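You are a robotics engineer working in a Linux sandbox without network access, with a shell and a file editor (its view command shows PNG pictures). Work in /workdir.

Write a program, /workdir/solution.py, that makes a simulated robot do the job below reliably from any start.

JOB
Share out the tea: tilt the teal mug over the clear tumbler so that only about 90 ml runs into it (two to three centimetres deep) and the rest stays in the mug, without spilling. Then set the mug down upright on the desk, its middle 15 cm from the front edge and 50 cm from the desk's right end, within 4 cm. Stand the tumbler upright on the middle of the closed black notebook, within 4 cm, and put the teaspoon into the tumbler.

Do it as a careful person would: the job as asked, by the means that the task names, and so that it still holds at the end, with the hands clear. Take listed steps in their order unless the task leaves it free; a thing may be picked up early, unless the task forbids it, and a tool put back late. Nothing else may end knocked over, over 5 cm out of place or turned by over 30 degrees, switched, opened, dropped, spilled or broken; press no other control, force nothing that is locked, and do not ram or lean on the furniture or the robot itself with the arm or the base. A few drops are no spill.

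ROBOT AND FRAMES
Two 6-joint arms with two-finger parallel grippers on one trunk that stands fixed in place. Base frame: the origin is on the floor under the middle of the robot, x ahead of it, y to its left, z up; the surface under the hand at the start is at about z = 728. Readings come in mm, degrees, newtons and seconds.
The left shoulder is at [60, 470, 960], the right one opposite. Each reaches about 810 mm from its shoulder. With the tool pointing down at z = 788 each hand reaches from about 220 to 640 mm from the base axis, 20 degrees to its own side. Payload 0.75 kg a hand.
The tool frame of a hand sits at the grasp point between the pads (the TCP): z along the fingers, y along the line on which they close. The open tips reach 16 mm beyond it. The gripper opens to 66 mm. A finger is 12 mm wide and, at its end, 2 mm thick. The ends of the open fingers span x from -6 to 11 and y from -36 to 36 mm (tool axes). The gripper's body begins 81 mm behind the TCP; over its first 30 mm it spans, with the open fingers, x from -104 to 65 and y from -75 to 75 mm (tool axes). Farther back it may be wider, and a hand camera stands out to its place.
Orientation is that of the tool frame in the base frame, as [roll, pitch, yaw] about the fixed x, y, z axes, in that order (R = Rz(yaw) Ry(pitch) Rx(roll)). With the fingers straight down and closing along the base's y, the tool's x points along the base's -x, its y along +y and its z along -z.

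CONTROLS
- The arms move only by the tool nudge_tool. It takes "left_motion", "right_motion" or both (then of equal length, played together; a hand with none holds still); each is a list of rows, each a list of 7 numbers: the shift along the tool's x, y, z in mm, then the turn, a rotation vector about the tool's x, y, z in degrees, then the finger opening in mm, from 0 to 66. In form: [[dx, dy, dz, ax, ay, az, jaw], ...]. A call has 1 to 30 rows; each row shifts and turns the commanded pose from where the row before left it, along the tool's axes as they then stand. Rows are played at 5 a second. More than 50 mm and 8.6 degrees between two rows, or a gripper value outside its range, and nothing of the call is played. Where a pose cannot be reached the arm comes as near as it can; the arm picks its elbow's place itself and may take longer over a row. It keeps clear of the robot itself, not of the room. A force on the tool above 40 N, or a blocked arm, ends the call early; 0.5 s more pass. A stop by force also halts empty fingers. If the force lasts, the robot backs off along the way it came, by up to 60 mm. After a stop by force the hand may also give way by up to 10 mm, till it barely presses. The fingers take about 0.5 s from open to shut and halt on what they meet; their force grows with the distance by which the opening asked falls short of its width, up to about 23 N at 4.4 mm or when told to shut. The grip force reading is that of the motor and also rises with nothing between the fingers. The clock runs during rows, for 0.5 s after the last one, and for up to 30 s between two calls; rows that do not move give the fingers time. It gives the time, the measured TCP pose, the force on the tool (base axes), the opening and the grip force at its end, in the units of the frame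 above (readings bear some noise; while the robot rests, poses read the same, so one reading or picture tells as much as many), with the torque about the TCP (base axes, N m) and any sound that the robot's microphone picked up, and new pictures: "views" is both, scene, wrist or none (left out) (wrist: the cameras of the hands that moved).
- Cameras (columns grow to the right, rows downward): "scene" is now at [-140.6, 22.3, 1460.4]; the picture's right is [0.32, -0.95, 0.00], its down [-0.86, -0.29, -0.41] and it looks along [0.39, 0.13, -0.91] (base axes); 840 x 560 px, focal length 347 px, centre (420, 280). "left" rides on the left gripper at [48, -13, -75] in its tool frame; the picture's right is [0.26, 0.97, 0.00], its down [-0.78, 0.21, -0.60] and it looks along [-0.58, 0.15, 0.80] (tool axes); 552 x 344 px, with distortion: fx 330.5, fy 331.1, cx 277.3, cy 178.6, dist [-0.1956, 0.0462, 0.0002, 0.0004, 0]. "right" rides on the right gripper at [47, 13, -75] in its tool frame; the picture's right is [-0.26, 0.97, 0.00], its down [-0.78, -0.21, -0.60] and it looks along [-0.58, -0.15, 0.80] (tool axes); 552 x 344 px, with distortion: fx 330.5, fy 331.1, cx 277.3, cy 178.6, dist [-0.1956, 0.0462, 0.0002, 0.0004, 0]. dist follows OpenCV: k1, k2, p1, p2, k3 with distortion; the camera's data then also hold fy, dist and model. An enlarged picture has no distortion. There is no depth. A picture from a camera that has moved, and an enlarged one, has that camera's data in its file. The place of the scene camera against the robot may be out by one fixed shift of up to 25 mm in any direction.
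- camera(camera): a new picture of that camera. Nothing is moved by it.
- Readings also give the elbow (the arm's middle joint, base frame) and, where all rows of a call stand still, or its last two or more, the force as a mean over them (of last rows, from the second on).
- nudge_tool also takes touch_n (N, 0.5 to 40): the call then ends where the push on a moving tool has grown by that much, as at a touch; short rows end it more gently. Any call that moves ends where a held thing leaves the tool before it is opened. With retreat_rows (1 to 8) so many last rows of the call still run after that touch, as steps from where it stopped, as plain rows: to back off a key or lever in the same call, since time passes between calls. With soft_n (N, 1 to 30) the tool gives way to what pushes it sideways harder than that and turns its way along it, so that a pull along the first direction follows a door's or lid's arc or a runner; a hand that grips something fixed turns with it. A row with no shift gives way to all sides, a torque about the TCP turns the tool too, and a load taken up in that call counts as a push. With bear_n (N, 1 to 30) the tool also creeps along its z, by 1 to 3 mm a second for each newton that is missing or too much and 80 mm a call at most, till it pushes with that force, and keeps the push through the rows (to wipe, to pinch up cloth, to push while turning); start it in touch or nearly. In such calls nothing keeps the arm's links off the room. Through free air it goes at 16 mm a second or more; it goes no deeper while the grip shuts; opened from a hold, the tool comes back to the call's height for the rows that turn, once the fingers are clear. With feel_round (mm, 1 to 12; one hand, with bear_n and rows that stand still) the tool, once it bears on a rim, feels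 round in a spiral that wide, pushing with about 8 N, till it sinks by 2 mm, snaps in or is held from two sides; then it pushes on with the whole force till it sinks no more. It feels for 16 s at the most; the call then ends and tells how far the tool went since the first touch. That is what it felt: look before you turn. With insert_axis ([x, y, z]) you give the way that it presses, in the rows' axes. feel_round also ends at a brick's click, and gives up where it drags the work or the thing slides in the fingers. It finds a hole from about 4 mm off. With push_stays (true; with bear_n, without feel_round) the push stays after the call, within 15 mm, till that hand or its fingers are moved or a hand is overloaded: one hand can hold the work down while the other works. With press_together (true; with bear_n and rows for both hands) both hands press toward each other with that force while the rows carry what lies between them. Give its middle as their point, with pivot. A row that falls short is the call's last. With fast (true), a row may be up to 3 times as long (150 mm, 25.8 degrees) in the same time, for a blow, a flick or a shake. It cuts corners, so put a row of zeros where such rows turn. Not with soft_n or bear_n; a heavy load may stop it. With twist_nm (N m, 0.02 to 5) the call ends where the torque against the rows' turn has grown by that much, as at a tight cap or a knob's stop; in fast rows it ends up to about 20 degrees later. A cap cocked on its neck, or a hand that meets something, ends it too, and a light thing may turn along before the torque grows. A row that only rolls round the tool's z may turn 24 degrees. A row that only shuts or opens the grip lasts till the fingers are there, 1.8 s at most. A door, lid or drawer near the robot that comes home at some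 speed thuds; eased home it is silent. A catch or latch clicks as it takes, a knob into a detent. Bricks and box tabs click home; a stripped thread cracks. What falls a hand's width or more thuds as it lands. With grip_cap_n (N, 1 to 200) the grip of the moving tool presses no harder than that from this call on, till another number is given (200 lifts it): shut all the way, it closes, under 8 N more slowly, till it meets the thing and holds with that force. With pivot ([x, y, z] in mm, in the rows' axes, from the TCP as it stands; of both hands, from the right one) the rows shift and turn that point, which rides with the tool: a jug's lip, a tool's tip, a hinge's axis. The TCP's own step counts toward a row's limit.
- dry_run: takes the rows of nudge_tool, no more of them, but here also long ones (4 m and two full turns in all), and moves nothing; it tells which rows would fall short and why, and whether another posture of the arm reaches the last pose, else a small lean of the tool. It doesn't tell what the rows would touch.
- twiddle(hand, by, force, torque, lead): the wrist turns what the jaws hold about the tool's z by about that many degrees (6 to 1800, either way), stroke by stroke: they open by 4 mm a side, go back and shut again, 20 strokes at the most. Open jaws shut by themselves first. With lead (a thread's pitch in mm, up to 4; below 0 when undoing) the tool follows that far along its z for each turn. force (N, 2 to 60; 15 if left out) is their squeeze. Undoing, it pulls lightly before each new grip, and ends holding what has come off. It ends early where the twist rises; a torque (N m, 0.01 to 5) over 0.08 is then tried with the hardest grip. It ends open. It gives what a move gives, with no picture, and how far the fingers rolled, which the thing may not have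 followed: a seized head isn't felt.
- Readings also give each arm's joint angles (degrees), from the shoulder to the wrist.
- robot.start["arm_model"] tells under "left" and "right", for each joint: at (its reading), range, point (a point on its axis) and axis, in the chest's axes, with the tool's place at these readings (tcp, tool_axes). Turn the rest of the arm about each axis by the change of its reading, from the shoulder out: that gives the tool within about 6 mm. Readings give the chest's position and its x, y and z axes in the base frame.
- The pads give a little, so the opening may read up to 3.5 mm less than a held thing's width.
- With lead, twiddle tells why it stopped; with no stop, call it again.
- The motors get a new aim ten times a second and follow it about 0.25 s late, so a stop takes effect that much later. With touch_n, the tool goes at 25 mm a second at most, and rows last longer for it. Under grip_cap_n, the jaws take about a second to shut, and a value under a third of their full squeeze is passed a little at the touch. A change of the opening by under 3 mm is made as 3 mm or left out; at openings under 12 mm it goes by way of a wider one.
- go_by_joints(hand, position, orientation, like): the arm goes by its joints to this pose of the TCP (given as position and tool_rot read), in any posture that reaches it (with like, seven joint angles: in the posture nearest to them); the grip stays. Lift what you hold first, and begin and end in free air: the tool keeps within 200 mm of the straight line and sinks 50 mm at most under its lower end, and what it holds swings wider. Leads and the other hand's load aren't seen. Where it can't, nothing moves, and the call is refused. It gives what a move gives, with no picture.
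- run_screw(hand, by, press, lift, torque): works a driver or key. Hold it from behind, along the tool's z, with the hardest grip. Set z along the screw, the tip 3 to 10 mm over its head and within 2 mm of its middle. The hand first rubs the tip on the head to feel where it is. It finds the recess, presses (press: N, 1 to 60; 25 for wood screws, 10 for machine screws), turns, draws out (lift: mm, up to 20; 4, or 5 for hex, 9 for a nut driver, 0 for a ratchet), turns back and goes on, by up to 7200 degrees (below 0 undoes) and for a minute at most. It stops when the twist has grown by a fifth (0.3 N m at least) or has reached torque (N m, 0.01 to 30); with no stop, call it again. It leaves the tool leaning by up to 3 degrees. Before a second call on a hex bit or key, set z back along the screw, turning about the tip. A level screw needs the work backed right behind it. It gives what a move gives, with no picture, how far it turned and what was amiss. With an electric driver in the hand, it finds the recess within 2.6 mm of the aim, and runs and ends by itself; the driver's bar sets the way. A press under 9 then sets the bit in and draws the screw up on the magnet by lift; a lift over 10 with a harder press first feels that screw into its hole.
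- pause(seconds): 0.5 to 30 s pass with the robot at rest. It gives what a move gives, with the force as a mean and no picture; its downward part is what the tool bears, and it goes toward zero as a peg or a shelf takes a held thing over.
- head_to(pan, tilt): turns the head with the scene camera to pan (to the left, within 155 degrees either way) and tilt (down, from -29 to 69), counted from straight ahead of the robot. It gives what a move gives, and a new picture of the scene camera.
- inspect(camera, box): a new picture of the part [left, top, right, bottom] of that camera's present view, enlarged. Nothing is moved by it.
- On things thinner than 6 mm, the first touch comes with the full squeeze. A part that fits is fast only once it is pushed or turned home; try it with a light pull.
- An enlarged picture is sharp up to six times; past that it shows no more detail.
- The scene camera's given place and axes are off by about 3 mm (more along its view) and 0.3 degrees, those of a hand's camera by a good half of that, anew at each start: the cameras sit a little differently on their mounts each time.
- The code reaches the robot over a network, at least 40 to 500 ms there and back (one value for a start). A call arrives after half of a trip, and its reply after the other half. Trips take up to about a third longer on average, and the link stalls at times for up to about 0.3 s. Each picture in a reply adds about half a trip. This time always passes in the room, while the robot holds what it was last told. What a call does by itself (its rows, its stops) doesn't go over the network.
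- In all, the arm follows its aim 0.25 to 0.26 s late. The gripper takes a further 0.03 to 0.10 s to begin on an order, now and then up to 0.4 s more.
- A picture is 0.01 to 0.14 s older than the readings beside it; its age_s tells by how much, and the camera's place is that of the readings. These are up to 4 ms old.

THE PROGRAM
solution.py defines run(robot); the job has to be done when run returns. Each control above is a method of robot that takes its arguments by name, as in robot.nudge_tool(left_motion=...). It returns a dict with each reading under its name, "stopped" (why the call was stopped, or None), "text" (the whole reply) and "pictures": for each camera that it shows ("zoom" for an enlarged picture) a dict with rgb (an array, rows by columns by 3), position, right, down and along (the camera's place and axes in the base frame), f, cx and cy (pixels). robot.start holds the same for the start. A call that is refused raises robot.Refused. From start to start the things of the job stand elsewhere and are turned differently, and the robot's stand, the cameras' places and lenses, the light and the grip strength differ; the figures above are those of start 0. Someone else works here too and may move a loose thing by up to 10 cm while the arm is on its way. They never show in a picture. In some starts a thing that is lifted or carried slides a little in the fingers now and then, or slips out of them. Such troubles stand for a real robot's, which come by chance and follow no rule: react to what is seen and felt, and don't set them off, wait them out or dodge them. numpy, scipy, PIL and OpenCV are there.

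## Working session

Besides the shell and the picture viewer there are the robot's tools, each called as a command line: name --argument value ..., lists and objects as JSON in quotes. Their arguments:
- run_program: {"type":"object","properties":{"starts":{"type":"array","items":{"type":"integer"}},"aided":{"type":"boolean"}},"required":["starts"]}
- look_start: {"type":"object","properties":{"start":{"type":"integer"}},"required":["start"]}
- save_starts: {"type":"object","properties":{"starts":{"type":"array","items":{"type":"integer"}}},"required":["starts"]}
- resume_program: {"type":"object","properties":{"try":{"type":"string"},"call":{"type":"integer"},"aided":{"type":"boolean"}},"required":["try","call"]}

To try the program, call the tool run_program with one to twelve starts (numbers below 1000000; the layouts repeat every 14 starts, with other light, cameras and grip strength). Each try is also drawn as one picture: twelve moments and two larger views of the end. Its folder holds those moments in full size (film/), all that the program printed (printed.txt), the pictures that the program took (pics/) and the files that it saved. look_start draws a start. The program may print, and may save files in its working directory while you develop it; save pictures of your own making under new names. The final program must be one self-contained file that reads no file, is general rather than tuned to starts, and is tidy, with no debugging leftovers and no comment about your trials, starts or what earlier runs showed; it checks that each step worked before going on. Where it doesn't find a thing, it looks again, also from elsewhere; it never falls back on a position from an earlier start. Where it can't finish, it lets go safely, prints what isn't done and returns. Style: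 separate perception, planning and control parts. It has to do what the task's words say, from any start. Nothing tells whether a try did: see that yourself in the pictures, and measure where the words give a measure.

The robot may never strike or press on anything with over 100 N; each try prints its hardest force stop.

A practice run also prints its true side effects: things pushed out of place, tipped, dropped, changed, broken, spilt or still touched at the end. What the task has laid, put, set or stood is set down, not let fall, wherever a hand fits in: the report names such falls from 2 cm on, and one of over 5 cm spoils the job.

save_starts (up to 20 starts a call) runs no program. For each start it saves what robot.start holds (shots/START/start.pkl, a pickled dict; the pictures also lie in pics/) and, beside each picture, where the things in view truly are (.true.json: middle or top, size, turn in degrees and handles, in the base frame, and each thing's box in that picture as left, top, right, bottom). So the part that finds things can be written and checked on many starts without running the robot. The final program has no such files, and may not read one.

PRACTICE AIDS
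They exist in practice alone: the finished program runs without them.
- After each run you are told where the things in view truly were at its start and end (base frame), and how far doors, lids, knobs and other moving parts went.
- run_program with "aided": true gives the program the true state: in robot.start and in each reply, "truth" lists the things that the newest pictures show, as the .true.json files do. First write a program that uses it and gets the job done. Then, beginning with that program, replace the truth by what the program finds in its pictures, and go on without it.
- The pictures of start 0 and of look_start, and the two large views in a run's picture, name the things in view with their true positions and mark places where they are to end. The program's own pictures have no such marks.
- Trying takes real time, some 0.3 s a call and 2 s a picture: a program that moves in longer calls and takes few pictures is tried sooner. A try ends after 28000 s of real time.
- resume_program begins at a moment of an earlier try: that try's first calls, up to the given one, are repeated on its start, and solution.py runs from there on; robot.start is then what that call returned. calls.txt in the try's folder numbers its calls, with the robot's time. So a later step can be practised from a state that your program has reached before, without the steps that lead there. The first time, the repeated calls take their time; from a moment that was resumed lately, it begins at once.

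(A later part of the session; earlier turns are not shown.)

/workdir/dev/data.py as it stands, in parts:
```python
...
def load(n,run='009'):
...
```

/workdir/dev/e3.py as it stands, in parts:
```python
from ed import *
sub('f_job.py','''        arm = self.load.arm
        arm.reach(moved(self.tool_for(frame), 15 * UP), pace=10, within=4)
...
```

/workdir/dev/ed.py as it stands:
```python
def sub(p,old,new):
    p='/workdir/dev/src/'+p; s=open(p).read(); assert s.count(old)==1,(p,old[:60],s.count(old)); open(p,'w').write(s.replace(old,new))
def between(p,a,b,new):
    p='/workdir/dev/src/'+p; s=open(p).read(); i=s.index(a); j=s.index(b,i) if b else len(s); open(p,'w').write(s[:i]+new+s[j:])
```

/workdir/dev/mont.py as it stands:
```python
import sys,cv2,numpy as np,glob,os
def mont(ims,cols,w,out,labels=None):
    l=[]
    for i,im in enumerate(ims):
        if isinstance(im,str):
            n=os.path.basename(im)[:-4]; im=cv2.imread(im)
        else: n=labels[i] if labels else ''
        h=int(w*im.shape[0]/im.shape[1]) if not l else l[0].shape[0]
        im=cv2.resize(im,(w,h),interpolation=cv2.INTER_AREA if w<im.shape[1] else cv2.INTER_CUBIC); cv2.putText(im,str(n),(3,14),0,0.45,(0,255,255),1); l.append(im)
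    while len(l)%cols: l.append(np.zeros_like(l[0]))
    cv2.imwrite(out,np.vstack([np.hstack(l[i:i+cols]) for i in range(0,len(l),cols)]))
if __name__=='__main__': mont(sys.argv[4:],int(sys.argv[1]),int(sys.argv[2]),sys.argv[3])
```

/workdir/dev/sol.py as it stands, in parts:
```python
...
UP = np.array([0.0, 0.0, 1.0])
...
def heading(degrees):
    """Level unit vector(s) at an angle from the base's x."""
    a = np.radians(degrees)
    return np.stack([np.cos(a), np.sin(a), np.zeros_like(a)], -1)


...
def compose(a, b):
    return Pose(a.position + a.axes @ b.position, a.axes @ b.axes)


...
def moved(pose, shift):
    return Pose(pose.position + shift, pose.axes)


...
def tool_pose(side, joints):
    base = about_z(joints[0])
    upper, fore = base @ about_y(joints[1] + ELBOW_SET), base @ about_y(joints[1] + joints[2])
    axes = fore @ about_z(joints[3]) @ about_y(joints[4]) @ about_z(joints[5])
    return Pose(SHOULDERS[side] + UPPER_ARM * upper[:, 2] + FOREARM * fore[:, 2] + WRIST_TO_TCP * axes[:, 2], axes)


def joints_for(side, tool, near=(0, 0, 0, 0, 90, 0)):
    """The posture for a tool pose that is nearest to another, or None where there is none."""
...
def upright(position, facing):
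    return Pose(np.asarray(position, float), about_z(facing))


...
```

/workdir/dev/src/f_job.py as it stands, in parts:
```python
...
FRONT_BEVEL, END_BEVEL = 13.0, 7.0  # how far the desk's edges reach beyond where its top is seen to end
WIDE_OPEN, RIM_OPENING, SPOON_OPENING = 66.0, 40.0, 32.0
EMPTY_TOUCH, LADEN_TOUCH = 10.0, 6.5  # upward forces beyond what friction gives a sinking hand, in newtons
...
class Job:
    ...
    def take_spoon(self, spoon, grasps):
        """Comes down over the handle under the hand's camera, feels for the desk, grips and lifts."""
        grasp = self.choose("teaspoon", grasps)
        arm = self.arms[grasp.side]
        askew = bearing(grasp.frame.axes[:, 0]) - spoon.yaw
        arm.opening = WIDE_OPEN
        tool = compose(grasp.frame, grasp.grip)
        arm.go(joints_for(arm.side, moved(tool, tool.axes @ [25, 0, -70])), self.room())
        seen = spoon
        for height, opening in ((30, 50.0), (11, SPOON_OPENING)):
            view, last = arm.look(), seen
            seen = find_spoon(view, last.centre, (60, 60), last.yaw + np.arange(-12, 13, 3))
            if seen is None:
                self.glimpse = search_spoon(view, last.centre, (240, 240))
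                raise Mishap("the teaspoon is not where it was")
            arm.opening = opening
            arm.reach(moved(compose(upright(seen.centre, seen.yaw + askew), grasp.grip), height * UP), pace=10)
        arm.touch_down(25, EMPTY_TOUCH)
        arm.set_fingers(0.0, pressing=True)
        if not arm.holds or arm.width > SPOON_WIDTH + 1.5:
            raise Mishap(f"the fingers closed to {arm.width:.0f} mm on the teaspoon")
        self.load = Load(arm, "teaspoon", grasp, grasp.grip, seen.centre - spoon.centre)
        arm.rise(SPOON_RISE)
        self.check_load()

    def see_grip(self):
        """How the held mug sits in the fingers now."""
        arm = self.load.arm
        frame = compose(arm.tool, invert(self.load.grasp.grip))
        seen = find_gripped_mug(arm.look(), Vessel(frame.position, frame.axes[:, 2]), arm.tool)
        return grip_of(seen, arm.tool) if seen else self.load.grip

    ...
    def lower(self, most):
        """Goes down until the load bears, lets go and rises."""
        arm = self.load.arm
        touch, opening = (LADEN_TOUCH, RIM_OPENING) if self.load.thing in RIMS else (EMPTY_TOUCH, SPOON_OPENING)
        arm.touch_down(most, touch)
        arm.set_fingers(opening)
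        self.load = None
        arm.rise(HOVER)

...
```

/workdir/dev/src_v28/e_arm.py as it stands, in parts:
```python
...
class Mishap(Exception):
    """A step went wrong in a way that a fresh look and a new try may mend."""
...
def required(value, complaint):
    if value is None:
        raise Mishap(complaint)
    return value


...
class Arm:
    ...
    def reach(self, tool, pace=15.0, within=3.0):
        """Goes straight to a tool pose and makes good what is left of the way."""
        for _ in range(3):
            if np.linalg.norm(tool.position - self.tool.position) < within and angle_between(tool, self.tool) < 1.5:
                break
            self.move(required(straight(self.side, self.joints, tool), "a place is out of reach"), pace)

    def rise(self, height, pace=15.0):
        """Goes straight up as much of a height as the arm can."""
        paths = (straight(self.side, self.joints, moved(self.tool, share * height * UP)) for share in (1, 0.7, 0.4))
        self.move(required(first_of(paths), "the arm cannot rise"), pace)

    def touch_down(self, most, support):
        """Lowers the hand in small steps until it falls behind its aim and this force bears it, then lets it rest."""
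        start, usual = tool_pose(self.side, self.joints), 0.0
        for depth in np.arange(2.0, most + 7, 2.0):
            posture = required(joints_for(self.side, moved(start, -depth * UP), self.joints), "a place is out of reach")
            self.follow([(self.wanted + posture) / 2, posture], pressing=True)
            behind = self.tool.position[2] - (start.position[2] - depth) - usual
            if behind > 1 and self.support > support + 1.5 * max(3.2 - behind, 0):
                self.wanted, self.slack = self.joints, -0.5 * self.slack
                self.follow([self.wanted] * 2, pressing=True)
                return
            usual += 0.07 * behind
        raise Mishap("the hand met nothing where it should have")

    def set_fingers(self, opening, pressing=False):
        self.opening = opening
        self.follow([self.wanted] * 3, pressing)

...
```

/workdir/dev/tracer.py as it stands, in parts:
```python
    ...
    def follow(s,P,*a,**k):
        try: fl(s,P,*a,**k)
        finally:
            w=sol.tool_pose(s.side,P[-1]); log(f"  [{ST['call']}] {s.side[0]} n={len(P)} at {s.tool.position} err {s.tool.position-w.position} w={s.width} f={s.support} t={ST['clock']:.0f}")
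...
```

```bash
cd /workdir/dev; cat ../solution.py | head -80; cat stub.py; cat ed.py; cat dbg.py; ls /workdir; ls /workdir/tries 2>/dev/null | tail -5
```

```text
def run(robot):
    def show(t,r): print(t,r.get('left_position'),r.get('left_width'),r.get('left_force'),r.get('stopped'))
    show('start',robot.start)
    show('up',robot.nudge_tool(left_motion=[[0,0,-1,0,0,0,32]]*2))
    show(0,robot.nudge_tool(left_motion=[[0,0,0,0,0,0,0]]*3))
    robot.camera(camera='left')
    show('up',robot.nudge_tool(left_motion=[[0,0,-10,0,0,0,0]]*5))
import sys
sys.path.insert(0,'/workdir/dev')
from tracer import run
def sub(p,old,new):
    p='/workdir/dev/src/'+p; s=open(p).read(); assert s.count(old)==1,(p,old[:60],s.count(old)); open(p,'w').write(s.replace(old,new))
def between(p,a,b,new):
    p='/workdir/dev/src/'+p; s=open(p).read(); i=s.index(a); j=s.index(b,i) if b else len(s); open(p,'w').write(s[:i]+new+s[j:])
import sol,numpy as np,cv2,json,glob,pickle,time
from sol import *
from mont import mont
np.set_printoptions(precision=1,suppress=True,linewidth=200)
FITS=[]; MATCH=[]
_fo=sol.fit_outline; _bm=sol.best_match
def fo(view,outline,*a,**k):
    f=_fo(view,outline,*a,**k); FITS.append((view,outline,f)); return f
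def bm(*a):
    m=_bm(*a); MATCH.append(m); return m
sol.fit_outline=fo; sol.best_match=bm
def last():
    "best fit since last call"
    b=max(FITS,key=lambda e:e[2].quality); FITS.clear(); return b
def draw(e,crop=0,z=1):
    view,outline,f=e
    im=cv2.resize(view.rgb[:,:,::-1].astype(np.uint8),None,fx=z,fy=z,interpolation=cv2.INTER_CUBIC)
    U=np.concatenate([contour_pixels(view,c)[0] for c in outline(f.params)])
    for u in U:
        if view.shows(u): cv2.circle(im,tuple(np.round(((u+.5)*z-.5)*16).astype(int)),14,(0,255,0),-1,cv2.LINE_AA,4)
    if crop:
        c=((U.min(0)+U.max(0))/2*z).astype(int); im=cv2.getRectSubPix(im,(crop,crop),(float(c[0]),float(c[1])))
    cv2.putText(im,'%.2f'%f.quality,(3,im.shape[0]-5),0,0.5,(0,255,255),1)
    return im
def pic(f):
    p=json.load(open(f[:-4]+'.json')); p['rgb']=cv2.imread(f)[:,:,::-1].copy(); return p
def trace(run):
    d=pickle.load(open(f'/workdir/runs/{run}/trace.pkl','rb')); return {n:(name,r) for n,name,r in d['calls']},d['views']
def reading(C,n,side):
    while side+'_position' not in C[n][1]: n-=1
    r=C[n][1]; return Pose(np.array(r[side+'_position'],float),Rotation.from_euler('xyz',r[side+'_tool_rot'],degrees=True).as_matrix()),r[side+'_width']
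def truth(C,n,name):
    while n>0:
        for t in C[n][1].get('truth') or []:
            if t['name']==name: return t
        n-=1
def toolview(C,n,side):
    v=View(C[n][1]['pictures'][side]); t,w=reading(C,n,side)
    v.position=t.axes.T@(v.position-t.position); v.axes=v.axes@t.axes; return v,w
def handview(C,n,side):
    v=View(C[n][1]['pictures'][side]); t,w=reading(C,n,side)
    for sign in (-1,1): v.blocked|=v.silhouette(t.position+((FINGER+[0,w/2,0])*[1,sign,1])@t.axes.T)
    return v,t,w
def drawm(e,**k):
    im=draw(e,**k); c,_=cv2.findContours(e[0].blocked,cv2.RETR_LIST,cv2.CHAIN_APPROX_SIMPLE); cv2.drawContours(im,c,-1,(0,0,255),1); return im
def grid(ims,cols,w=552,out='/tmp/a.png'):
    ims=[cv2.resize(i,(w,int(i.shape[0]*w/i.shape[1])),interpolation=cv2.INTER_AREA) for i in ims]; h=max(i.shape[0] for i in ims)
    ims=[cv2.copyMakeBorder(i,0,h-i.shape[0],0,0,0) for i in ims]
    while len(ims)%cols: ims.append(ims[0]*0)
    cv2.imwrite(out,np.vstack([np.hstack(ims[i:i+cols]) for i in range(0,len(ims),cols)]))

def headview(C,V,n):
    p=list(C[n][1]['pictures'].values())[0]; return View(p,V[n]-np.array(p['position']))
dev
pics
runs
shots
solution.py
start0
```

```bash
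cd /workdir/dev; cat > /tmp/e1.py <<'EOF'
import sys; sys.path.insert(0,'/workdir/dev')
from ed import *
sub('e_arm.py','''        """Lowers the hand in small steps until it falls behind its aim and this force bears it, then lets it rest."""
''','''        """Lowers the hand in small steps until it falls behind its aim and this force bears it; tells if that came."""
''')
sub('e_arm.py','''                self.follow([self.wanted] * 2, pressing=True)
                return
            usual += 0.07 * behind
        raise Mishap("the hand met nothing where it should have")
''','''                self.follow([self.wanted] * 2, pressing=True)
                return True
            usual += 0.07 * behind
        return False
''')
sub('f_job.py','''            arm.opening = opening
            arm.reach(moved(compose(upright(seen.centre, seen.yaw + askew), grasp.grip), height * UP), pace=10)
        arm.touch_down(25, EMPTY_TOUCH)
        arm.set_fingers(0.0, pressing=True)
''','''            arm.opening, tool = opening, compose(upright(seen.centre, seen.yaw + askew), grasp.grip)
            arm.reach(moved(tool, height * UP), pace=10)
        self.feel_desk(arm, tool)
        arm.set_fingers(0.0, pressing=True)
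''')
sub('f_job.py','''    def see_grip(self):
''','''    def feel_desk(self, arm, tool):
        """Brings the finger tips down to the desk's top. At its edge they may meet the bevel, or nothing at all."""
        at_edge = (self.front.point - tool.position) @ heading(self.front.outward) < FRONT_BEVEL + SPOON_OPENING * 0.8
        if not arm.touch_down(14 if at_edge else 25, EMPTY_TOUCH):
            arm.reach(tool, pace=5, within=1.5)
        elif at_edge:
            arm.rise(1.5)

    def see_grip(self):
''')
sub('f_job.py','''        arm.touch_down(most, touch)
''','''        if not arm.touch_down(most, touch):
            raise Mishap(f"the {self.load.thing} met nothing where it should have")
''')
EOF
python /tmp/e1.py; python build.py; cp stub.py ../solution.py; cat tracer.py; cat show.py showt.py; ls ../runs | tail -8
```

```text
1766 lines
"""dev wrapper: logs perception results and arm moves to log.txt"""
import sol,numpy as np,traceback,time,pickle,os
np.set_printoptions(precision=1,suppress=True,linewidth=220)
F=None; ST={'call':0,'truth':{},'depth':0}
def log(*a): print(*a,file=F,flush=True)
def fmt(x):
    if isinstance(x,tuple) and hasattr(x,'_fields'):
        if isinstance(x,sol.Vessel): return f"rim{x.rim} tilt {sol.tilt_of(x.axis):.1f}@{sol.bearing(x.axis):.0f} h{x.handle if x.handle is None else round(x.handle)}"
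        if isinstance(x,sol.Flat): return f"{x.centre} yaw {x.yaw:.0f}"
        if isinstance(x,sol.Edge): return f"{x.point} out {x.outward:.1f}"
        if isinstance(x,sol.Grasp): return f"{x.side} face {sol.bearing(x.frame.axes[:,0]):.0f} lean {np.degrees(np.arcsin(sol.compose(x.frame,x.grip).axes[2,0])):.0f}"
    if isinstance(x,float): return f"{x:.1f}"
    return str(x)
Q=[];M=[]
def install():
    fo=sol.fit_outline; bm=sol.best_match
    def f1(*a,**k): r=fo(*a,**k); Q.append(r.quality); return r
    def f2(*a): r=bm(*a); M.append(r[0]); return r
    sol.fit_outline=f1; sol.best_match=f2
    def wrapf(name):
        f=getattr(sol,name)
        def g(*a,**k):
            Q.clear(); M.clear(); r=f(*a,**k)
            log(f"  [{ST['call']}] {name}: {fmt(r)} q={max(Q) if Q else 0:.2f}"+(f" m={M[-1]:.2f}" if M else '')+(f" pic={getattr(a[0],'tag','')}" if isinstance(a[0],sol.View) else '')); return r
        setattr(sol,name,g)
    for n in 'camera_shift find_mug find_held_mug tea_in_mug tea_in_tumbler find_tumbler find_tumbler_on find_rim find_gripped_mug find_held_spoon spoon_shows_in find_notebook find_spoon search_spoon find_edge'.split():
        if hasattr(sol,n): wrapf(n)
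    ch=sol.Job.choose
    def choose(s,t,g):
        r=ch(s,t,g); log('  choose',t,len(g),fmt(r)); return r
    sol.Job.choose=choose
    vi=sol.View.__init__
    def vinit(s,p,*a): vi(s,p,*a); s.tag=ST['call']; ST['views'].append((ST['call'],s.position.copy()))
    sol.View.__init__=vinit
    fl=sol.Arm.follow
    def follow(s,P,*a,**k):
        try: fl(s,P,*a,**k)
        finally:
            w=sol.tool_pose(s.side,P[-1]); log(f"  [{ST['call']}] {s.side[0]} n={len(P)} at {s.tool.position} err {s.tool.position-w.position} w={s.width} f={s.support} t={ST['clock']:.0f}")
    sol.Arm.follow=follow
    for n,f in list(vars(sol.Job).items()):
        if callable(f) and n in 'share_tea pour stand_mug move_mug move_tumbler put_spoon take_spoon take_vessel check_load stand put_back recover sight_mug locate_goal'.split():
            def mk(n,f):
                def g(s,*a,**k):
                    if n not in('check_load','sight_mug'): log(f"{n} [{ST['call']}]",TR())
                    try: r=f(s,*a,**k)
                    except sol.Mishap as e: log('MISHAP in',n,e); raise
                    if n=='check_load' and s.load: log('  grip',s.load.grip.position,s.load.grip.axes[:,2]*57.3,'drift',s.load.drift)
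                    if n=='sight_mug': log('  sighted grip',s.load.grip.position,s.load.grip.axes[:,2]*57.3,'drift',s.load.drift)
                    if n=='locate_goal': log('  goal',s.goal)
                    return r
                return g
            setattr(sol.Job,n,mk(n,f))
def TR():
    return ' '.join(f"{k[:3]}{t['centre']}/{t.get('yaw')}/{t.get('tilt')}" for k,t in ST['truth'].items())
class Spy:
    def __init__(s,robot): s.r=robot; s.start=robot.start; s.Refused=robot.Refused
    def __getattr__(s,n):
        f=getattr(s.r,n)
        def g(**k):
            r=f(**k); ST['call']+=1; ST['clock']=r.get('clock',0)
            for t in r.get('truth') or []:
                if t['name'] in('mug','tumbler','notebook','teaspoon'): ST['truth'][t['name']]=t
            ST['all'].append((ST['call'],n,{a:b for a,b in r.items()}))
            if r.get('stopped'): log('STOPPED',r['stopped'],'|',r['clock'])
            return r
        return g
def run(robot):
    global F
    F=open('log.txt','w'); ST['views']=[]; ST['all']=[]; ST['clock']=0; install()
    if robot.start.get('clock',0)>100:
        sv=sol.Job.survey
        def survey(s):
            sv(s); s.in_tumbler=90.; s.in_mug=45.; s.locate_notebook(); s.locate_tumbler()
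        sol.Job.survey=survey
    try: sol.run(Spy(robot))
    except Exception: log(traceback.format_exc()); print(traceback.format_exc()[-300:])
    finally: pickle.dump(dict(calls=ST['all'],views=dict(ST['views'])),open('trace.pkl','wb'))
import sys
from dbg import *
run=sys.argv[1]; cols=int(sys.argv[2]); w=int(sys.argv[3])
ims=[]
for n in sys.argv[4:]:
    f=glob.glob(f'/workdir/runs/{run}/pics/{int(n):03d}_*.png')[0]; im=cv2.imread(f)
    im=cv2.resize(im,(w,int(im.shape[0]*w/im.shape[1])),interpolation=cv2.INTER_AREA); cv2.putText(im,n,(4,18),0,0.6,(0,255,255),2); ims.append(im)
grid(ims,cols,w=w)
import sys
from dbg import *
C,V=trace(sys.argv[1]); cols=int(sys.argv[2]); w=int(sys.argv[3]); ims=[]
for n in sys.argv[4:]:
    im=list(C[int(n)][1]['pictures'].values())[0]['rgb'][:,:,::-1].copy()
    im=cv2.resize(im,(w,int(im.shape[0]*w/im.shape[1])),interpolation=cv2.INTER_AREA); cv2.putText(im,n,(4,18),0,0.6,(0,255,255),2); ims.append(im)
grid(ims,cols,w=w)
036_start40013
036_start40014
037_start40014
038_start40014
039_start313
039_start40014
040_start313
041_start313
```

resume_program --try "039_start313" --call 125

```text
start 313: the program ran to its end; ended at 497 s after 117 calls; force stops 0; side effects: none; picture: runs/042_start313/film.png
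truly, at the start (base frame, mm): mug middle [446.0, -212.0, 775.0], turned 86.0 degrees; tumbler middle [338.0, -93.0, 774.0], turned -162.0 degrees; desk front top [385.0, -100.0, 728.0], turned -90.0 degrees; notebook middle [360.0, 96.0, 734.0], turned -82.0 degrees; teaspoon middle [289.0, 328.0, 735.0], turned -66.0 degrees; altgr key middle [580.0, 73.0, 736.0], slid to -0.0 (shut 0.0, open 2.0); space bar middle [579.0, 143.0, 736.0], slid to -0.0 (shut 0.0, open 2.0); menu key middle [581.0, 50.0, 736.0], slid to -0.0 (shut 0.0, open 2.0); right ctrl key middle [581.0, 27.0, 736.0], slid to -0.0 (shut 0.0, open 2.0); comma key middle [599.0, 99.0, 738.0], slid to -0.0 (shut 0.0, open 2.0); m key middle [598.0, 117.0, 738.0], slid to -0.0 (shut 0.0, open 2.0); point key middle [599.0, 82.0, 738.0], slid to -0.0 (shut 0.0, open 2.0); n key middle [598.0, 135.0, 738.0], slid to -0.0 (shut 0.0, open 2.0); slash key middle [599.0, 64.0, 738.0], slid to -0.0 (shut 0.0, open 2.0); b key middle [597.0, 152.0, 738.0], slid to -0.0 (shut 0.0, open 2.0); alt key middle [578.0, 212.0, 736.0], slid to -0.0 (shut 0.0, open 2.0)
truly, at the end (base frame, mm): mug middle [390.0, -273.0, 775.0], turned -162.0 degrees; tumbler middle [360.0, 91.0, 787.0], turned -160.0 degrees; desk front top [385.0, -100.0, 728.0], turned -90.0 degrees; notebook middle [360.0, 96.0, 734.0], turned -82.0 degrees; teaspoon middle [356.0, 77.0, 809.0], turned 58.0 degrees; microfibre cloth middle [429.0, 694.0, 731.0], its own corners [[264.0, 864.0, 731.0], [262.0, 540.0, 732.0], [585.0, 532.0, 731.0], [587.0, 855.0, 733.0]], 100% lying open; condenser microphone middle [600.0, -530.0, 738.0], turned 87.0 degrees
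truly, parts that move: altgr key slides from 0 (shut) to 2 (open) mm: -0 at the start, -0 to -0 on the way, -0 at the end; space bar slides from 0 (shut) to 2 (open) mm: -0 at the start, -0 to -0 on the way, -0 at the end; menu key slides from 0 (shut) to 2 (open) mm: -0 at the start, -0 to -0 on the way, -0 at the end; right ctrl key slides from 0 (shut) to 2 (open) mm: -0 at the start, -0 to -0 on the way, -0 at the end; comma key slides from 0 (shut) to 2 (open) mm: -0 at the start, -0 to -0 on the way, -0 at the end; m key slides from 0 (shut) to 2 (open) mm: -0 at the start, -0 to -0 on the way, -0 at the end; point key slides from 0 (shut) to 2 (open) mm: -0 at the start, -0 to -0 on the way, -0 at the end; n key slides from 0 (shut) to 2 (open) mm: -0 at the start, -0 to -0 on the way, -0 at the end
While putting the teaspoon into the tumbler: the fingers closed to 0 mm on the teaspoon.
While putting the teaspoon into the tumbler: the fingers closed to 0 mm on the teaspoon.
While putting the teaspoon into the tumbler: the teaspoon is not to be found.
The job is done.
```

```bash
cd /workdir/runs/042_start313; grep -n -A200 'put_spoon' log.txt | cut -c1-170 | head -130
```

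```text
23:put_spoon [18] 
24-  [19] find_spoon: [293.  328.1 728. ] yaw 295 q=0.97 m=0.62 pic=19
25-  [19] search_spoon: [293.  328.1 728. ] yaw 295 q=0.97 m=0.62 pic=19
26-take_spoon [20] 
27-  choose teaspoon 12 left face -65 lean 10
28-  [21] l n=23 at [272.6 370.1 816.5] err [-1.8  1.4 -0.5] w=66.0 f=7.2 t=275
29-  [22] find_spoon: [282.9 325.6 728. ] yaw 297 q=0.83 m=0.73 pic=22
30-  [23] l n=8 at [268.1 355.  774.1] err [0.  0.8 0.3] w=49.9 f=6.9 t=278
31-  [24] find_spoon: [284.  328.2 728. ] yaw 298 q=0.83 m=0.74 pic=24
32-  [25] l n=4 at [269.3 355.8 755.3] err [ 0.4 -0.8  0.5] w=32.0 f=6.8 t=280
33-  [26] l n=2 at [268.5 356.4 753.7] err [-0.7  0.1  0.7] w=32.0 f=7.0 t=281
34-  [27] l n=2 at [268.2 356.8 751.5] err [-1.   0.5  0.5] w=32.0 f=7.2 t=282
35-  [28] l n=2 at [267.6 357.3 749.6] err [-1.6  1.   0.6] w=32.0 f=6.4 t=283
36-  [29] l n=2 at [266.7 357.7 746.9] err [-2.5  1.4 -0.1] w=32.0 f=7.3 t=284
37-  [30] l n=2 at [266.6 358.3 744.9] err [-2.6  2.  -0.1] w=32.0 f=7.8 t=285
38-  [31] l n=2 at [266.9 358.3 744. ] err [-2.3  2.   1. ] w=32.0 f=8.6 t=286
39-  [32] l n=2 at [267.2 358.4 743.8] err [-2.   2.1  2.8] w=31.7 f=20.9 t=287
40-  [33] l n=2 at [266.8 357.9 744.1] err [-0.3 -0.6  0.8] w=32.0 f=-10.2 t=288
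41-  [34] l n=2 at [267.5 356.9 748.1] err [ 0.7 -1.   2.5] w=32.0 f=-11.8 t=289
42-  [35] l n=3 at [269.1 356.5 750.6] err [ 1.  -0.6  2.7] w=0.0 f=-5.5 t=290
43-MISHAP in take_spoon the fingers closed to 0 mm on the teaspoon
44:MISHAP in put_spoon the fingers closed to 0 mm on the teaspoon
45-recover [35] 
46-  [36] l n=3 at [268.6 356.1 750.6] err [ 0.5 -1.   2.7] w=32.0 f=-5.9 t=292
47-  [37] l n=18 at [268.1 353.7 916.6] err [-0.5 -2.4 -1.4] w=32.0 f=-11.4 t=296
48-  [38] l n=22 at [ 291.2  520.5 1049.4] err [-1.4  1.1  0.3] w=32.0 f=-9.4 t=301
49-  [40] find_mug: rim[ 408.4 -266.3  824. ] tilt 0.0@0 h-159 q=0.90 pic=40
50-  [41] find_notebook: [357.3  94.6 741. ] yaw 8 q=0.53 m=0.86 pic=41
51-  [42] find_tumbler_on: rim[360.7  90.4 831.7] tilt 0.0@0 hNone q=0.64 pic=42
52:put_spoon [42] 
53-  [43] find_spoon: [285.7 320.2 728. ] yaw 295 q=0.74 m=0.66 pic=43
54-  [43] search_spoon: [285.7 320.2 728. ] yaw 295 q=0.74 m=0.66 pic=43
55-take_spoon [44] 
56-  choose teaspoon 12 left face -65 lean 10
57-  [45] l n=23 at [266.3 361.5 814.7] err [-0.6  0.8 -2.3] w=66.0 f=7.1 t=327
58-  [46] find_spoon: [277.1 319.1 728. ] yaw 298 q=0.66 m=0.69 pic=46
59-  [47] l n=8 at [261.7 348.1 773.1] err [-0.4  0.5 -0.7] w=49.9 f=5.2 t=330
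60-  [48] find_spoon: [278.4 321.8 728. ] yaw 298 q=0.66 m=0.72 pic=48
61-  [49] l n=4 at [263.1 350.7 754.9] err [-0.3  0.3  0.1] w=32.0 f=6.6 t=331
62-  [50] l n=2 at [262.4 351.3 753.3] err [-1.4  0.8  0.4] w=32.0 f=6.8 t=332
63-  [51] l n=2 at [262.  351.7 751.2] err [-1.8  1.2  0.3] w=32.0 f=6.9 t=334
64-  [52] l n=2 at [261.4 351.9 749.3] err [-2.4  1.4  0.4] w=32.0 f=7.5 t=334
65-  [53] l n=2 at [261.3 352.1 747.8] err [-2.5  1.6  0.9] w=32.0 f=6.7 t=336
66-  [54] l n=2 at [260.8 352.3 745.8] err [-3.   1.8  0.9] w=32.0 f=7.4 t=336
67-  [55] l n=2 at [260.9 352.2 744.3] err [-2.9  1.7  1.4] w=32.0 f=11.1 t=338
68-  [56] l n=2 at [261.4 352.3 744. ] err [-2.4  1.8  3.1] w=31.2 f=22.7 t=338
69-  [57] l n=2 at [260.8 352.1 744.3] err [-0.6 -0.5  1. ] w=32.0 f=-10.4 t=340
70-  [58] l n=2 at [261.3 350.4 748.9] err [ 0.5 -1.7  3.1] w=32.0 f=-10.6 t=341
71-  [59] l n=3 at [261.  349.8 749.5] err [-0.5 -0.5  0.8] w=0.0 f=-7.1 t=342
72-MISHAP in take_spoon the fingers closed to 0 mm on the teaspoon
73:MISHAP in put_spoon the fingers closed to 0 mm on the teaspoon
74-recover [59] 
75-  [60] l n=3 at [261.4 350.2 749.7] err [-0.1 -0.1  1. ] w=32.0 f=-7.8 t=343
76-  [61] l n=18 at [260.8 347.8 916.8] err [-0.6 -2.4 -1.2] w=32.0 f=-10.6 t=348
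77-  [62] l n=22 at [ 290.3  520.3 1049.4] err [-2.3  0.9  0.3] w=32.0 f=-9.5 t=353
78-  [64] find_mug: rim[ 408.4 -266.3  824. ] tilt 0.0@0 h-159 q=0.89 pic=64
79-  [65] find_notebook: [357.3  94.6 741. ] yaw 8 q=0.53 m=0.86 pic=65
80-  [66] find_tumbler_on: rim[360.8  90.4 831.7] tilt 0.0@0 hNone q=0.62 pic=66
81:put_spoon [66] 
82-  [67] l n=13 at [ 323.7  326.3 1007.6] err [ 1.  -1.7 -5.4] w=66.0 f=-4.0 t=362
83-  [69] l n=12 at [ 290.9  518.  1054.4] err [-1.7 -1.4  5.3] w=66.0 f=5.3 t=365
84-  [69] find_spoon: None q=0.36 m=0.52 pic=68
85-  [69] search_spoon: None q=0.36 m=0.52 pic=68
86-  [70] r n=10 at [ 305.9 -251.8 1009.6] err [-2.6 -1.1 -3.4] w=66.0 f=-4.5 t=375
87-  [72] r n=10 at [ 294.1 -419.  1053. ] err [1.5 1.6 3.9] w=66.0 f=5.1 t=378
88-  [72] find_spoon: None q=0.34 m=0.42 pic=71
89-  [72] search_spoon: None q=0.34 m=0.42 pic=71
90-  [73] l n=12 at [ 322.7  330.  1007.4] err [ 0.   2.  -5.6] w=66.0 f=-3.9 t=391
91-  [75] l n=12 at [ 293.   518.9 1054.3] err [ 0.4 -0.5  5.2] w=66.0 f=4.2 t=394
92-  [75] find_spoon: None q=0.37 m=0.53 pic=74
93-  [75] search_spoon: None q=0.37 m=0.53 pic=74
94-  [76] r n=8 at [ 179.4 -496.8 1014.5] err [-1.2 -1.7  1.5] w=66.0 f=5.0 t=405
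95-  [78] r n=8 at [ 292.2 -415.6 1044.9] err [-0.4  5.  -4.2] w=66.0 f=-4.3 t=408
96-  [78] find_spoon: None q=0.32 m=0.48 pic=77
97-  [78] search_spoon: None q=0.32 m=0.48 pic=77
98:MISHAP in put_spoon the teaspoon is not to be found
99-recover [78] 
100-  [80] find_mug: rim[ 408.4 -266.3  824. ] tilt 0.0@0 h-159 q=0.90 pic=80
101-  [81] find_notebook: [357.3  94.6 741. ] yaw 8 q=0.53 m=0.86 pic=81
102-  [82] find_tumbler_on: rim[360.7  90.4 831.7] tilt 0.0@0 hNone q=0.65 pic=82
103:put_spoon [82] 
104-  [83] find_spoon: [295.3 324.4 728. ] yaw 316 q=0.72 m=0.61 pic=83
105-  [83] search_spoon: [295.3 324.4 728. ] yaw 316 q=0.72 m=0.61 pic=83
106-take_spoon [84] 
107-  choose teaspoon 12 left face -51 lean 10
108-  [85] l n=19 at [266.2 360.4 815.1] err [-1.1  1.2 -1.9] w=66.0 f=7.6 t=439
109-  [86] find_spoon: [284.1 322.3 728. ] yaw 317 q=0.65 m=0.75 pic=86
110-  [87] l n=8 at [261.5 346.7 773. ] err [-1.8 -0.2 -0.8] w=49.9 f=5.3 t=442
111-  [88] find_spoon: [287. 324. 728.] yaw 318 q=0.70 m=0.70 pic=88
112-  [89] l n=4 at [266.  349.9 755.6] err [0.3 1.7 0.8] w=32.0 f=6.4 t=444
113-  [90] l n=2 at [266.6 349.4 753.5] err [ 0.3 -0.1  0.3] w=32.0 f=7.4 t=445
114-  [91] l n=2 at [266.9 349.2 751.7] err [ 0.6 -0.3  0.5] w=32.0 f=6.8 t=446
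115-  [92] l n=2 at [267.  349.3 749.4] err [ 0.7 -0.2  0.2] w=32.0 f=7.1 t=447
116-  [93] l n=2 at [267.  349.2 747.5] err [ 0.7 -0.3  0.3] w=32.0 f=7.2 t=448
117-  [94] l n=2 at [267.3 349.2 745.9] err [ 1.  -0.3  0.7] w=32.0 f=7.4 t=449
118-  [95] l n=2 at [267.5 348.9 744.2] err [ 1.2 -0.6  1. ] w=32.0 f=10.5 t=450
119-  [96] l n=2 at [267.7 349.  744. ] err [ 1.4 -0.5  2.8] w=31.7 f=21.2 t=451
120-  [97] l n=2 at [267.6 348.7 744.2] err [-0.8  0.1  0.4] w=32.0 f=-3.9 t=452
121-  [98] l n=2 at [268.2 348.3 746.5] err [ 0.6 -0.4  0.8] w=32.0 f=-11.6 t=453
122-  [99] l n=3 at [268.8 347.5 747.6] err [ 0.3 -1.   1.4] w=6.8 f=-3.1 t=454
123-  [100] l n=13 at [268.2 344.2 859.5] err [-0.6 -3.3  1.9] w=6.8 f=-12.0 t=458
124-  grip [-32.2   0.   15.8] [-10.    0.  -56.4] drift [-8.3 -0.4  0. ]
125-  [101] l n=21 at [304.  169.4 903.5] err [ 2.2  1.9 -6.4] w=6.8 f=-1.5 t=463
126-  [102] l n=21 at [356.5  63.5 951. ] err [ 3.   0.3 -1. ] w=6.8 f=5.5 t=467
127-  grip [-32.2   0.   15.8] [-10.    0.  -56.4] drift [-8.3 -0.4  0. ]
128-  [103] find_tumbler_on: rim[360.7  90.3 831.7] tilt 0.0@0 hNone q=0.64 pic=103
129-  [104] find_held_spoon: [-22.  -5.   0.] q=0.00 m=0.59 pic=104
130-  [105] l n=5 at [373.4  69.1 952.1] err [-2.1  0.9  0.1] w=6.8 f=2.3 t=474
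131-  [106] l n=20 at [379.2  77.6 857.5] err [1.4 0.6 2.8] w=6.8 f=5.4 t=478
132-  [107] l n=2 at [379.2  76.5 856.7] err [ 1.4 -0.5  2. ] w=6.8 f=3.7 t=480
133-  [108] l n=3 at [378.9  76.6 856.3] err [-0.1  0.5  0.4] w=31.7 f=3.2 t=481
134-  [109] l n=7 at [388.2 124.6 884.2] err [-3.1  0.6 -2.1] w=31.7 f=-9.8 t=483
135-recover [109] 
136-  [110] l n=5 at [387.5 125.9 917.8] err [-0.7  1.3 -0.2] w=31.7 f=-8.9 t=485
137-  [111] l n=16 at [364.4 294.4 986.6] err [-2.2 -0.3  3.6] w=31.7 f=-3.3 t=488
138-  [112] l n=16 at [ 287.7  517.5 1052.6] err [-4.9 -1.9  3.5] w=31.7 f=5.6 t=492
139-  [114] find_mug: rim[ 408.4 -266.3  824. ] tilt 0.0@0 h-159 q=0.89 pic=114
140-  [115] find_notebook: [357.3  94.6 741. ] yaw 8 q=0.53 m=0.81 pic=115
141-  [116] find_tumbler_on: rim[360.6  90.2 831.7] tilt 0.0@0 hNone q=0.59 pic=116
142-  [117] spoon_shows_in: True q=0.00 pic=117
```

```bash
cd /workdir/dev; cat > /tmp/e1.py <<'EOF'
import sys; sys.path.insert(0,'/workdir/dev')
from ed import *
between('e_arm.py','    def touch_down(','    def set_fingers','''    def touch_down(self, most, support, relief=0.0):
        """Lowers the hand in small steps until it falls behind its aim and this force bears it; tells if that came.

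        The hand then rests where it is, or aims higher by a relief.
        """
        def raised(joints, height):
            tool = moved(tool_pose(self.side, joints), height * UP)
            return required(joints_for(self.side, tool, self.joints), "a place is out of reach")

        start, top, usual = self.joints, tool_pose(self.side, self.joints).position[2], 0.0
        for depth in np.arange(2.0, most + 7, 2.0):
            posture = raised(start, -depth)
            self.follow([(self.wanted + posture) / 2, posture], pressing=True)
            behind = self.tool.position[2] - (top - depth) - usual
            if behind > 1 and self.support > support + 1.5 * max(3.2 - behind, 0):
                self.wanted, self.slack = raised(self.joints, relief), -0.5 * self.slack
                self.follow([self.wanted] * 2, pressing=True)
                return True
            usual += 0.07 * behind
        return False

''')
sub('f_job.py','''        if not arm.touch_down(14 if at_edge else 25, EMPTY_TOUCH):
            arm.reach(tool, pace=5, within=1.5)
        elif at_edge:
            arm.rise(1.5)
''','''        if not arm.touch_down(14 if at_edge else 25, EMPTY_TOUCH, relief=1.5 * at_edge):
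            arm.reach(tool, pace=5, within=1.5)
''')
EOF
python /tmp/e1.py; python build.py; cp stub.py ../solution.py
```

```text
1771 lines
```

resume_program --try "039_start313" --call 125

```text
start 313: the program ran to its end; ended at 328 s after 51 calls; force stops 0; side effects: none; picture: runs/043_start313/film.png
truly, at the start (base frame, mm): mug middle [446.0, -212.0, 775.0], turned 86.0 degrees; tumbler middle [338.0, -93.0, 774.0], turned -162.0 degrees; desk front top [385.0, -100.0, 728.0], turned -90.0 degrees; notebook middle [360.0, 96.0, 734.0], turned -82.0 degrees; teaspoon middle [289.0, 328.0, 735.0], turned -66.0 degrees; altgr key middle [580.0, 73.0, 736.0], slid to -0.0 (shut 0.0, open 2.0); space bar middle [579.0, 143.0, 736.0], slid to -0.0 (shut 0.0, open 2.0); menu key middle [581.0, 50.0, 736.0], slid to -0.0 (shut 0.0, open 2.0); right ctrl key middle [581.0, 27.0, 736.0], slid to -0.0 (shut 0.0, open 2.0); comma key middle [599.0, 99.0, 738.0], slid to -0.0 (shut 0.0, open 2.0); m key middle [598.0, 117.0, 738.0], slid to -0.0 (shut 0.0, open 2.0); point key middle [599.0, 82.0, 738.0], slid to -0.0 (shut 0.0, open 2.0); n key middle [598.0, 135.0, 738.0], slid to -0.0 (shut 0.0, open 2.0); slash key middle [599.0, 64.0, 738.0], slid to -0.0 (shut 0.0, open 2.0); b key middle [597.0, 152.0, 738.0], slid to -0.0 (shut 0.0, open 2.0); alt key middle [578.0, 212.0, 736.0], slid to -0.0 (shut 0.0, open 2.0)
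truly, at the end (base frame, mm): mug middle [390.0, -273.0, 775.0], turned -162.0 degrees; tumbler middle [360.0, 91.0, 787.0], turned -160.0 degrees; desk front top [385.0, -100.0, 728.0], turned -90.0 degrees; notebook middle [360.0, 96.0, 734.0], turned -82.0 degrees; teaspoon middle [358.0, 77.0, 809.0], turned 62.0 degrees; microfibre cloth middle [429.0, 694.0, 731.0], its own corners [[264.0, 864.0, 731.0], [262.0, 540.0, 732.0], [585.0, 532.0, 731.0], [587.0, 855.0, 733.0]], 100% lying open; condenser microphone middle [600.0, -530.0, 738.0], turned 87.0 degrees
truly, parts that move: altgr key slides from 0 (shut) to 2 (open) mm: -0 at the start, -0 to -0 on the way, -0 at the end; space bar slides from 0 (shut) to 2 (open) mm: -0 at the start, -0 to -0 on the way, -0 at the end; menu key slides from 0 (shut) to 2 (open) mm: -0 at the start, -0 to -0 on the way, -0 at the end; right ctrl key slides from 0 (shut) to 2 (open) mm: -0 at the start, -0 to -0 on the way, -0 at the end; comma key slides from 0 (shut) to 2 (open) mm: -0 at the start, -0 to -0 on the way, -0 at the end; m key slides from 0 (shut) to 2 (open) mm: -0 at the start, -0 to -0 on the way, -0 at the end; point key slides from 0 (shut) to 2 (open) mm: -0 at the start, -0 to -0 on the way, -0 at the end; n key slides from 0 (shut) to 2 (open) mm: -0 at the start, -0 to -0 on the way, -0 at the end
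The job is done.
```

```bash
cd /workdir/runs/043_start313; grep -n -A200 'put_spoon' log.txt | cut -c1-170 | head -60
```

```text
23:put_spoon [18] 
24-  [19] find_spoon: [292.3 328.1 728. ] yaw 294 q=0.91 m=0.62 pic=19
25-  [19] search_spoon: [292.3 328.1 728. ] yaw 294 q=0.91 m=0.62 pic=19
26-take_spoon [20] 
27-  choose teaspoon 12 left face -66 lean 10
28-  [21] l n=23 at [272.3 370.  817.3] err [-1.5  1.2  0.3] w=66.0 f=7.1 t=272
29-  [22] find_spoon: [282.4 326.3 728. ] yaw 298 q=0.81 m=0.71 pic=22
30-  [23] l n=8 at [267.1 355.6 773. ] err [-0.4  0.7 -0.8] w=49.9 f=7.1 t=274
31-  [24] find_spoon: [283.9 328.3 728. ] yaw 298 q=0.81 m=0.74 pic=24
32-  [25] l n=4 at [267.4 357.7 755.6] err [-1.4  1.   0.8] w=32.0 f=6.0 t=276
33-  [26] l n=2 at [267.7 357.7 753.8] err [ 0.5 -0.1  0.8] w=32.0 f=7.3 t=277
34-  [27] l n=2 at [269.5 356.9 751.4] err [ 2.3 -0.9  0.4] w=32.0 f=6.9 t=278
35-  [28] l n=2 at [269.4 357.  750.1] err [ 2.2 -0.8  1.1] w=32.0 f=6.6 t=279
36-  [29] l n=2 at [268.6 357.3 747.2] err [ 1.4 -0.5  0.2] w=32.0 f=7.4 t=280
37-  [30] l n=2 at [268.5 357.6 745.4] err [ 1.3 -0.2  0.4] w=32.0 f=7.1 t=281
38-  [31] l n=2 at [268.8 357.4 744.5] err [ 1.6 -0.4  1.5] w=32.0 f=7.0 t=282
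39-  [32] l n=2 at [269.1 357.4 744.1] err [ 1.9 -0.4  3.1] w=31.7 f=16.6 t=283
40-  [33] l n=2 at [270.1 356.2 745.7] err [ 1.2 -1.2  0.8] w=32.0 f=-11.8 t=284
41-  [34] l n=3 at [270.1 355.7 745.9] err [ 1.2 -1.7  1. ] w=7.0 f=-2.6 t=286
42-  [35] l n=13 at [270.9 353.4 858. ] err [ 0.8 -2.3  2.1] w=7.0 f=-11.2 t=289
43-  grip [-32.2   0.   15.8] [-10.    0.  -56.4] drift [-8.4  0.1  0. ]
44-  [36] l n=23 at [300.2 174.4 902.3] err [ 1.8  0.7 -6.4] w=7.0 f=-2.6 t=294
45-  [37] l n=23 at [355.9  63.8 953.6] err [2.7 0.9 1.6] w=7.0 f=0.1 t=300
46-  grip [-32.2   0.   15.8] [-10.    0.  -56.4] drift [-8.4  0.1  0. ]
47-  [38] find_tumbler_on: rim[360.4  90.1 831.7] tilt 0.0@0 hNone q=0.69 pic=38
48-  [39] find_held_spoon: [-23.  -2.   0.] q=0.00 m=0.52 pic=39
49-  [40] l n=5 at [375.   65.5 950.5] err [-1.2  0.6 -1.5] w=7.0 f=2.9 t=306
50-  [41] l n=19 at [379.9  74.7 856.4] err [1.4 1.  1.7] w=7.0 f=6.9 t=310
51-  [42] l n=3 at [381.   74.2 856.7] err [ 0.9 -0.5  0.9] w=32.0 f=7.2 t=312
52-  [43] l n=7 at [391.3 121.7 885.8] err [-2.1  0.1 -1. ] w=32.0 f=-9.5 t=314
53-recover [43] 
54-  [44] l n=5 at [389.6 122.7 918.6] err [-1.7  1.   0.6] w=32.0 f=-8.4 t=315
55-  [45] l n=16 at [367.4 291.4 987.6] err [-1.2 -1.8  3.6] w=32.0 f=-3.4 t=319
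56-  [46] l n=16 at [ 289.5  518.8 1052. ] err [-3.1 -0.6  2.9] w=32.0 f=6.3 t=323
57-  [48] find_mug: rim[ 408.3 -266.3  824. ] tilt 0.0@0 h-159 q=0.89 pic=48
58-  [49] find_notebook: [357.2  94.6 741. ] yaw 8 q=0.53 m=0.81 pic=49
59-  [50] find_tumbler_on: rim[360.4  90.  831.7] tilt 0.0@0 hNone q=0.67 pic=50
60-  [51] spoon_shows_in: True q=0.00 pic=51
```

```bash
cd /workdir/dev; grep -n -A75 'move_tumbler' ../runs/039_start40014/log.txt | cut -c1-150 | head -90; python showt.py 039_start40014 3 560 106 107 108 109 110 111
```

```text
112:move_tumbler [86] 
113-take_vessel [86] 
114-  choose tumbler 10 left face 105 lean -0
115-  [87] l n=26 at [ 421.3  294.  1002.1] err [-0.7 -2.7 -0.5] w=40.1 f=-3.7 t=193
116-  [88] l n=26 at [295.2  -9.9 878.3] err [ 0.1 -4.4  4.6] w=40.1 f=4.4 t=199
117-  [89] find_rim: rim[296.6 -52.1 822.7] tilt 11.3@69 hNone q=0.94 pic=89
118-  [90] l n=7 at [280.4 -15.  844.9] err [-4.4  2.5 -1.8] w=40.1 f=0.4 t=202
119-  [91] l n=2 at [284.9 -18.4 845.5] err [ 0.1 -0.9 -1.2] w=40.1 f=1.4 t=203
120-  [92] find_rim: rim[298.2 -49.6 822.3] tilt 11.7@71 hNone q=0.92 pic=92
121-  [93] l n=6 at [288.9 -13.7 817.4] err [2.6 1.4 3.1] w=40.1 f=5.3 t=206
122-  [94] l n=2 at [284.4 -14.2 811.8] err [-1.9  0.9 -2.5] w=40.1 f=4.9 t=207
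123-  [95] l n=2 at [285.4 -16.2 815.3] err [-0.9 -1.1  1. ] w=40.1 f=-2.0 t=209
124-  [96] find_rim: rim[299.8 -47.6 823.6] tilt 10.5@68 hNone q=0.89 pic=96
125-  [97] l n=5 at [291.  -12.2 795.5] err [3.1 0.9 1.9] w=40.1 f=4.5 t=211
126-  [98] l n=2 at [287.1 -12.4 792.6] err [-0.8  0.7 -1. ] w=40.1 f=2.6 t=212
127-  [99] l n=3 at [285.5 -13.3 792.4] err [-2.  -0.6  0.2] w=4.8 f=5.1 t=214
128-  [100] l n=13 at [283.8  -9.9 852. ] err [-1.7  3.4 -9.4] w=4.1 f=-13.3 t=218
129-  grip [ 36.4   2.5 -30. ] [ -0.    0.  -57.3] drift [-7.1 -7.6  4.8]
130-STOPPED stopped in row 9 (left hand): the held thing left the tool; the commanded pose is now the measured one | 220.9
131-  [101] l n=15 at [338.4  96.5 864.4] err [-28.2 -71.    6.7] w=0.0 f=0.2 t=221
132:MISHAP in move_tumbler the left arm was stopped in row 9 (left hand): the held thing left the tool
133-recover [101] 
134-  [102] l n=3 at [338.1  95.8 866.5] err [-0.9 -0.4  2.2] w=32.0 f=-4.5 t=222
135-  [103] l n=7 at [337.9  95.1 925.1] err [-0.2 -0.7  7.1] w=32.0 f=-9.4 t=225
136-  [104] l n=26 at [ 396.2  343.1 1012.9] err [-0.4  0.5  2.6] w=32.0 f=3.0 t=231
137-  [105] l n=26 at [ 291.   521.4 1049.4] err [-1.6  2.   0.3] w=32.0 f=6.3 t=237
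138-  [107] find_mug: rim[ 368.4 -265.3  824. ] tilt 0.0@0 h-168 q=0.88 pic=107
139-  [108] find_notebook: [378.5 132.9 741. ] yaw 171 q=0.64 m=0.85 pic=108
140-  [109] find_tumbler: None q=0.26 pic=109
141-  [110] find_tumbler_on: None q=0.31 pic=110
142-  [111] find_tumbler: rim[497.7 176.3 818.7] tilt 0.0@-18 hNone q=0.53 pic=111
143-  [112] find_tumbler: None q=0.33 pic=112
144-  [113] find_tumbler: rim[ 529.5 -232.   818.7] tilt 0.0@-7 hNone q=0.50 pic=113
145-  [114] find_tumbler: None q=0.41 pic=114
146-  [115] find_tumbler: rim[497.9 158.7 818.7] tilt 0.0@71 hNone q=0.44 pic=115
147-  [116] find_tumbler: None q=0.36 pic=116
148-  [117] find_tumbler: None q=0.39 pic=117
149-  [118] find_tumbler: rim[ 529.1 -232.   818.7] tilt 0.0@-16 hNone q=0.44 pic=118
150-  [119] find_tumbler: None q=0.47 pic=119
151-  [120] r n=16 at [ 248.4 -144.1 1006.7] err [ 2.3  1.7 -6.3] w=65.6 f=-4.0 t=256
152-  [122] r n=16 at [ 288.6 -419.3 1051.4] err [-4.   1.3  2.3] w=65.6 f=3.6 t=261
153-  [122] find_tumbler: rim[ 457.2 -213.6  818.7] tilt 0.0@31 hNone q=0.51 pic=121
154-  [123] find_tumbler: None q=0.29 pic=123
155-  [124] r n=10 at [ 310.2 -248.4 1013.3] err [1.7 2.3 0.3] w=65.6 f=-2.5 t=265
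156-  [126] r n=10 at [ 290.  -419.8 1046.2] err [-2.6  0.8 -2.9] w=65.6 f=3.3 t=269
157-  [126] find_tumbler: rim[ 462.  -320.9  818.7] tilt 0.0@67 hNone q=0.41 pic=125
158-  [127] find_tumbler: None q=0.31 pic=127
159-  [128] l n=13 at [ 321.   327.7 1011.6] err [-1.7 -0.3 -1.4] w=66.0 f=-4.6 t=273
160-  [130] l n=12 at [ 294.1  519.2 1051.8] err [ 1.5 -0.2  2.7] w=66.0 f=3.9 t=277
161-  [130] find_tumbler: rim[519.  199.8 818.7] tilt 0.0@87 hNone q=0.47 pic=129
162-  [131] find_tumbler: None q=0.32 pic=131
163-  [132] r n=8 at [ 179.2 -497.1 1015.4] err [-1.4 -2.   2.4] w=65.6 f=4.9 t=281
164-  [134] r n=8 at [ 294.  -417.5 1045.3] err [ 1.4  3.1 -3.8] w=65.6 f=-5.2 t=284
165-  [134] find_tumbler: rim[ 435.5 -424.9  818.7] tilt 0.0@-25 hNone q=0.52 pic=133
166-  [135] find_tumbler: None q=0.30 pic=135
167-recover [135] 
168-  [137] find_mug: rim[ 368.4 -265.3  824. ] tilt 0.0@0 h-168 q=0.88 pic=137
169-  [138] find_notebook: [378.5 132.8 741. ] yaw 171 q=0.64 m=0.85 pic=138
170-  [139] find_tumbler: None q=0.32 pic=139
171-  [140] find_tumbler_on: None q=0.29 pic=140
172-  [141] find_tumbler: None q=0.46 pic=141
173-  [142] find_tumbler: rim[ 529.5 -231.7  818.7] tilt 0.0@-8 hNone q=0.43 pic=142
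174-  [143] find_tumbler: None q=0.47 pic=143
175-  [144] find_tumbler: rim[497.9 158.7 818.7] tilt 0.0@83 hNone q=0.44 pic=144
176-  [145] find_tumbler: None q=0.34 pic=145
177-  [146] find_tumbler: None q=0.44 pic=146
178-  [147] find_tumbler: rim[ 529.1 -232.3  818.7] tilt 0.0@-17 hNone q=0.44 pic=147
179-  [148] find_tumbler: None q=0.44 pic=148
180-  [149] r n=15 at [ 246.8 -145.7 1016.2] err [0.7 0.1 3.2] w=65.6 f=-3.9 t=306
181-  [151] r n=16 at [ 288.3 -419.4 1050.3] err [-4.3  1.2  1.2] w=65.6 f=-0.4 t=310
182-  [151] find_tumbler: rim[ 467.3 -221.6  818.7] tilt 0.0@-135 hNone q=0.47 pic=150
183-  [152] find_tumbler: None q=0.28 pic=152
184-  [153] r n=10 at [ 312.  -250.  1008.7] err [ 3.5  0.7 -4.3] w=65.6 f=-3.4 t=314
185-  [155] r n=10 at [ 288.5 -420.  1051. ] err [-4.1  0.6  1.9] w=65.6 f=3.1 t=318
186-  [155] find_tumbler: rim[ 462.1 -320.8  818.7] tilt 0.0@75 hNone q=0.44 pic=154
187-  [156] find_tumbler: None q=0.35 pic=156
188-  [157] l n=12 at [ 320.   327.2 1010.9] err [-2.7 -0.8 -2.1] w=66.0 f=-3.9 t=322
189-  [159] l n=12 at [ 292.6  521.9 1051.8] err [0.  2.5 2.7] w=66.0 f=4.8 t=326
190-  [159] find_tumbler: None q=0.46 pic=158
191-  [160] r n=8 at [ 180.6 -497.1 1012.5] err [ 0.  -2.  -0.5] w=65.6 f=3.2 t=329
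192-  [162] r n=8 at [ 292.  -417.1 1047.3] err [-0.6  3.5 -1.8] w=65.6 f=-4.9 t=332
193-  [162] find_tumbler: rim[ 418.8 -423.8  818.7] tilt 0.0@152 hNone q=0.46 pic=161
194-  [163] find_tumbler: None q=0.35 pic=163
195-recover [163] 
196-  [165] find_mug: rim[ 368.4 -265.2  824. ] tilt 0.0@0 h-168 q=0.88 pic=165
197-  [166] find_notebook: [378.5 132.8 741. ] yaw 171 q=0.66 m=0.85 pic=166
198-  [167] find_tumbler: None q=0.30 pic=167
199-  [168] find_tumbler_on: None q=0.29 pic=168
200-  [169] find_tumbler: None q=0.44 pic=169
201-  [170] find_tumbler: rim[ 529.4 -231.9  818.7] tilt 0.0@-15 hNone q=0.44 pic=170
```

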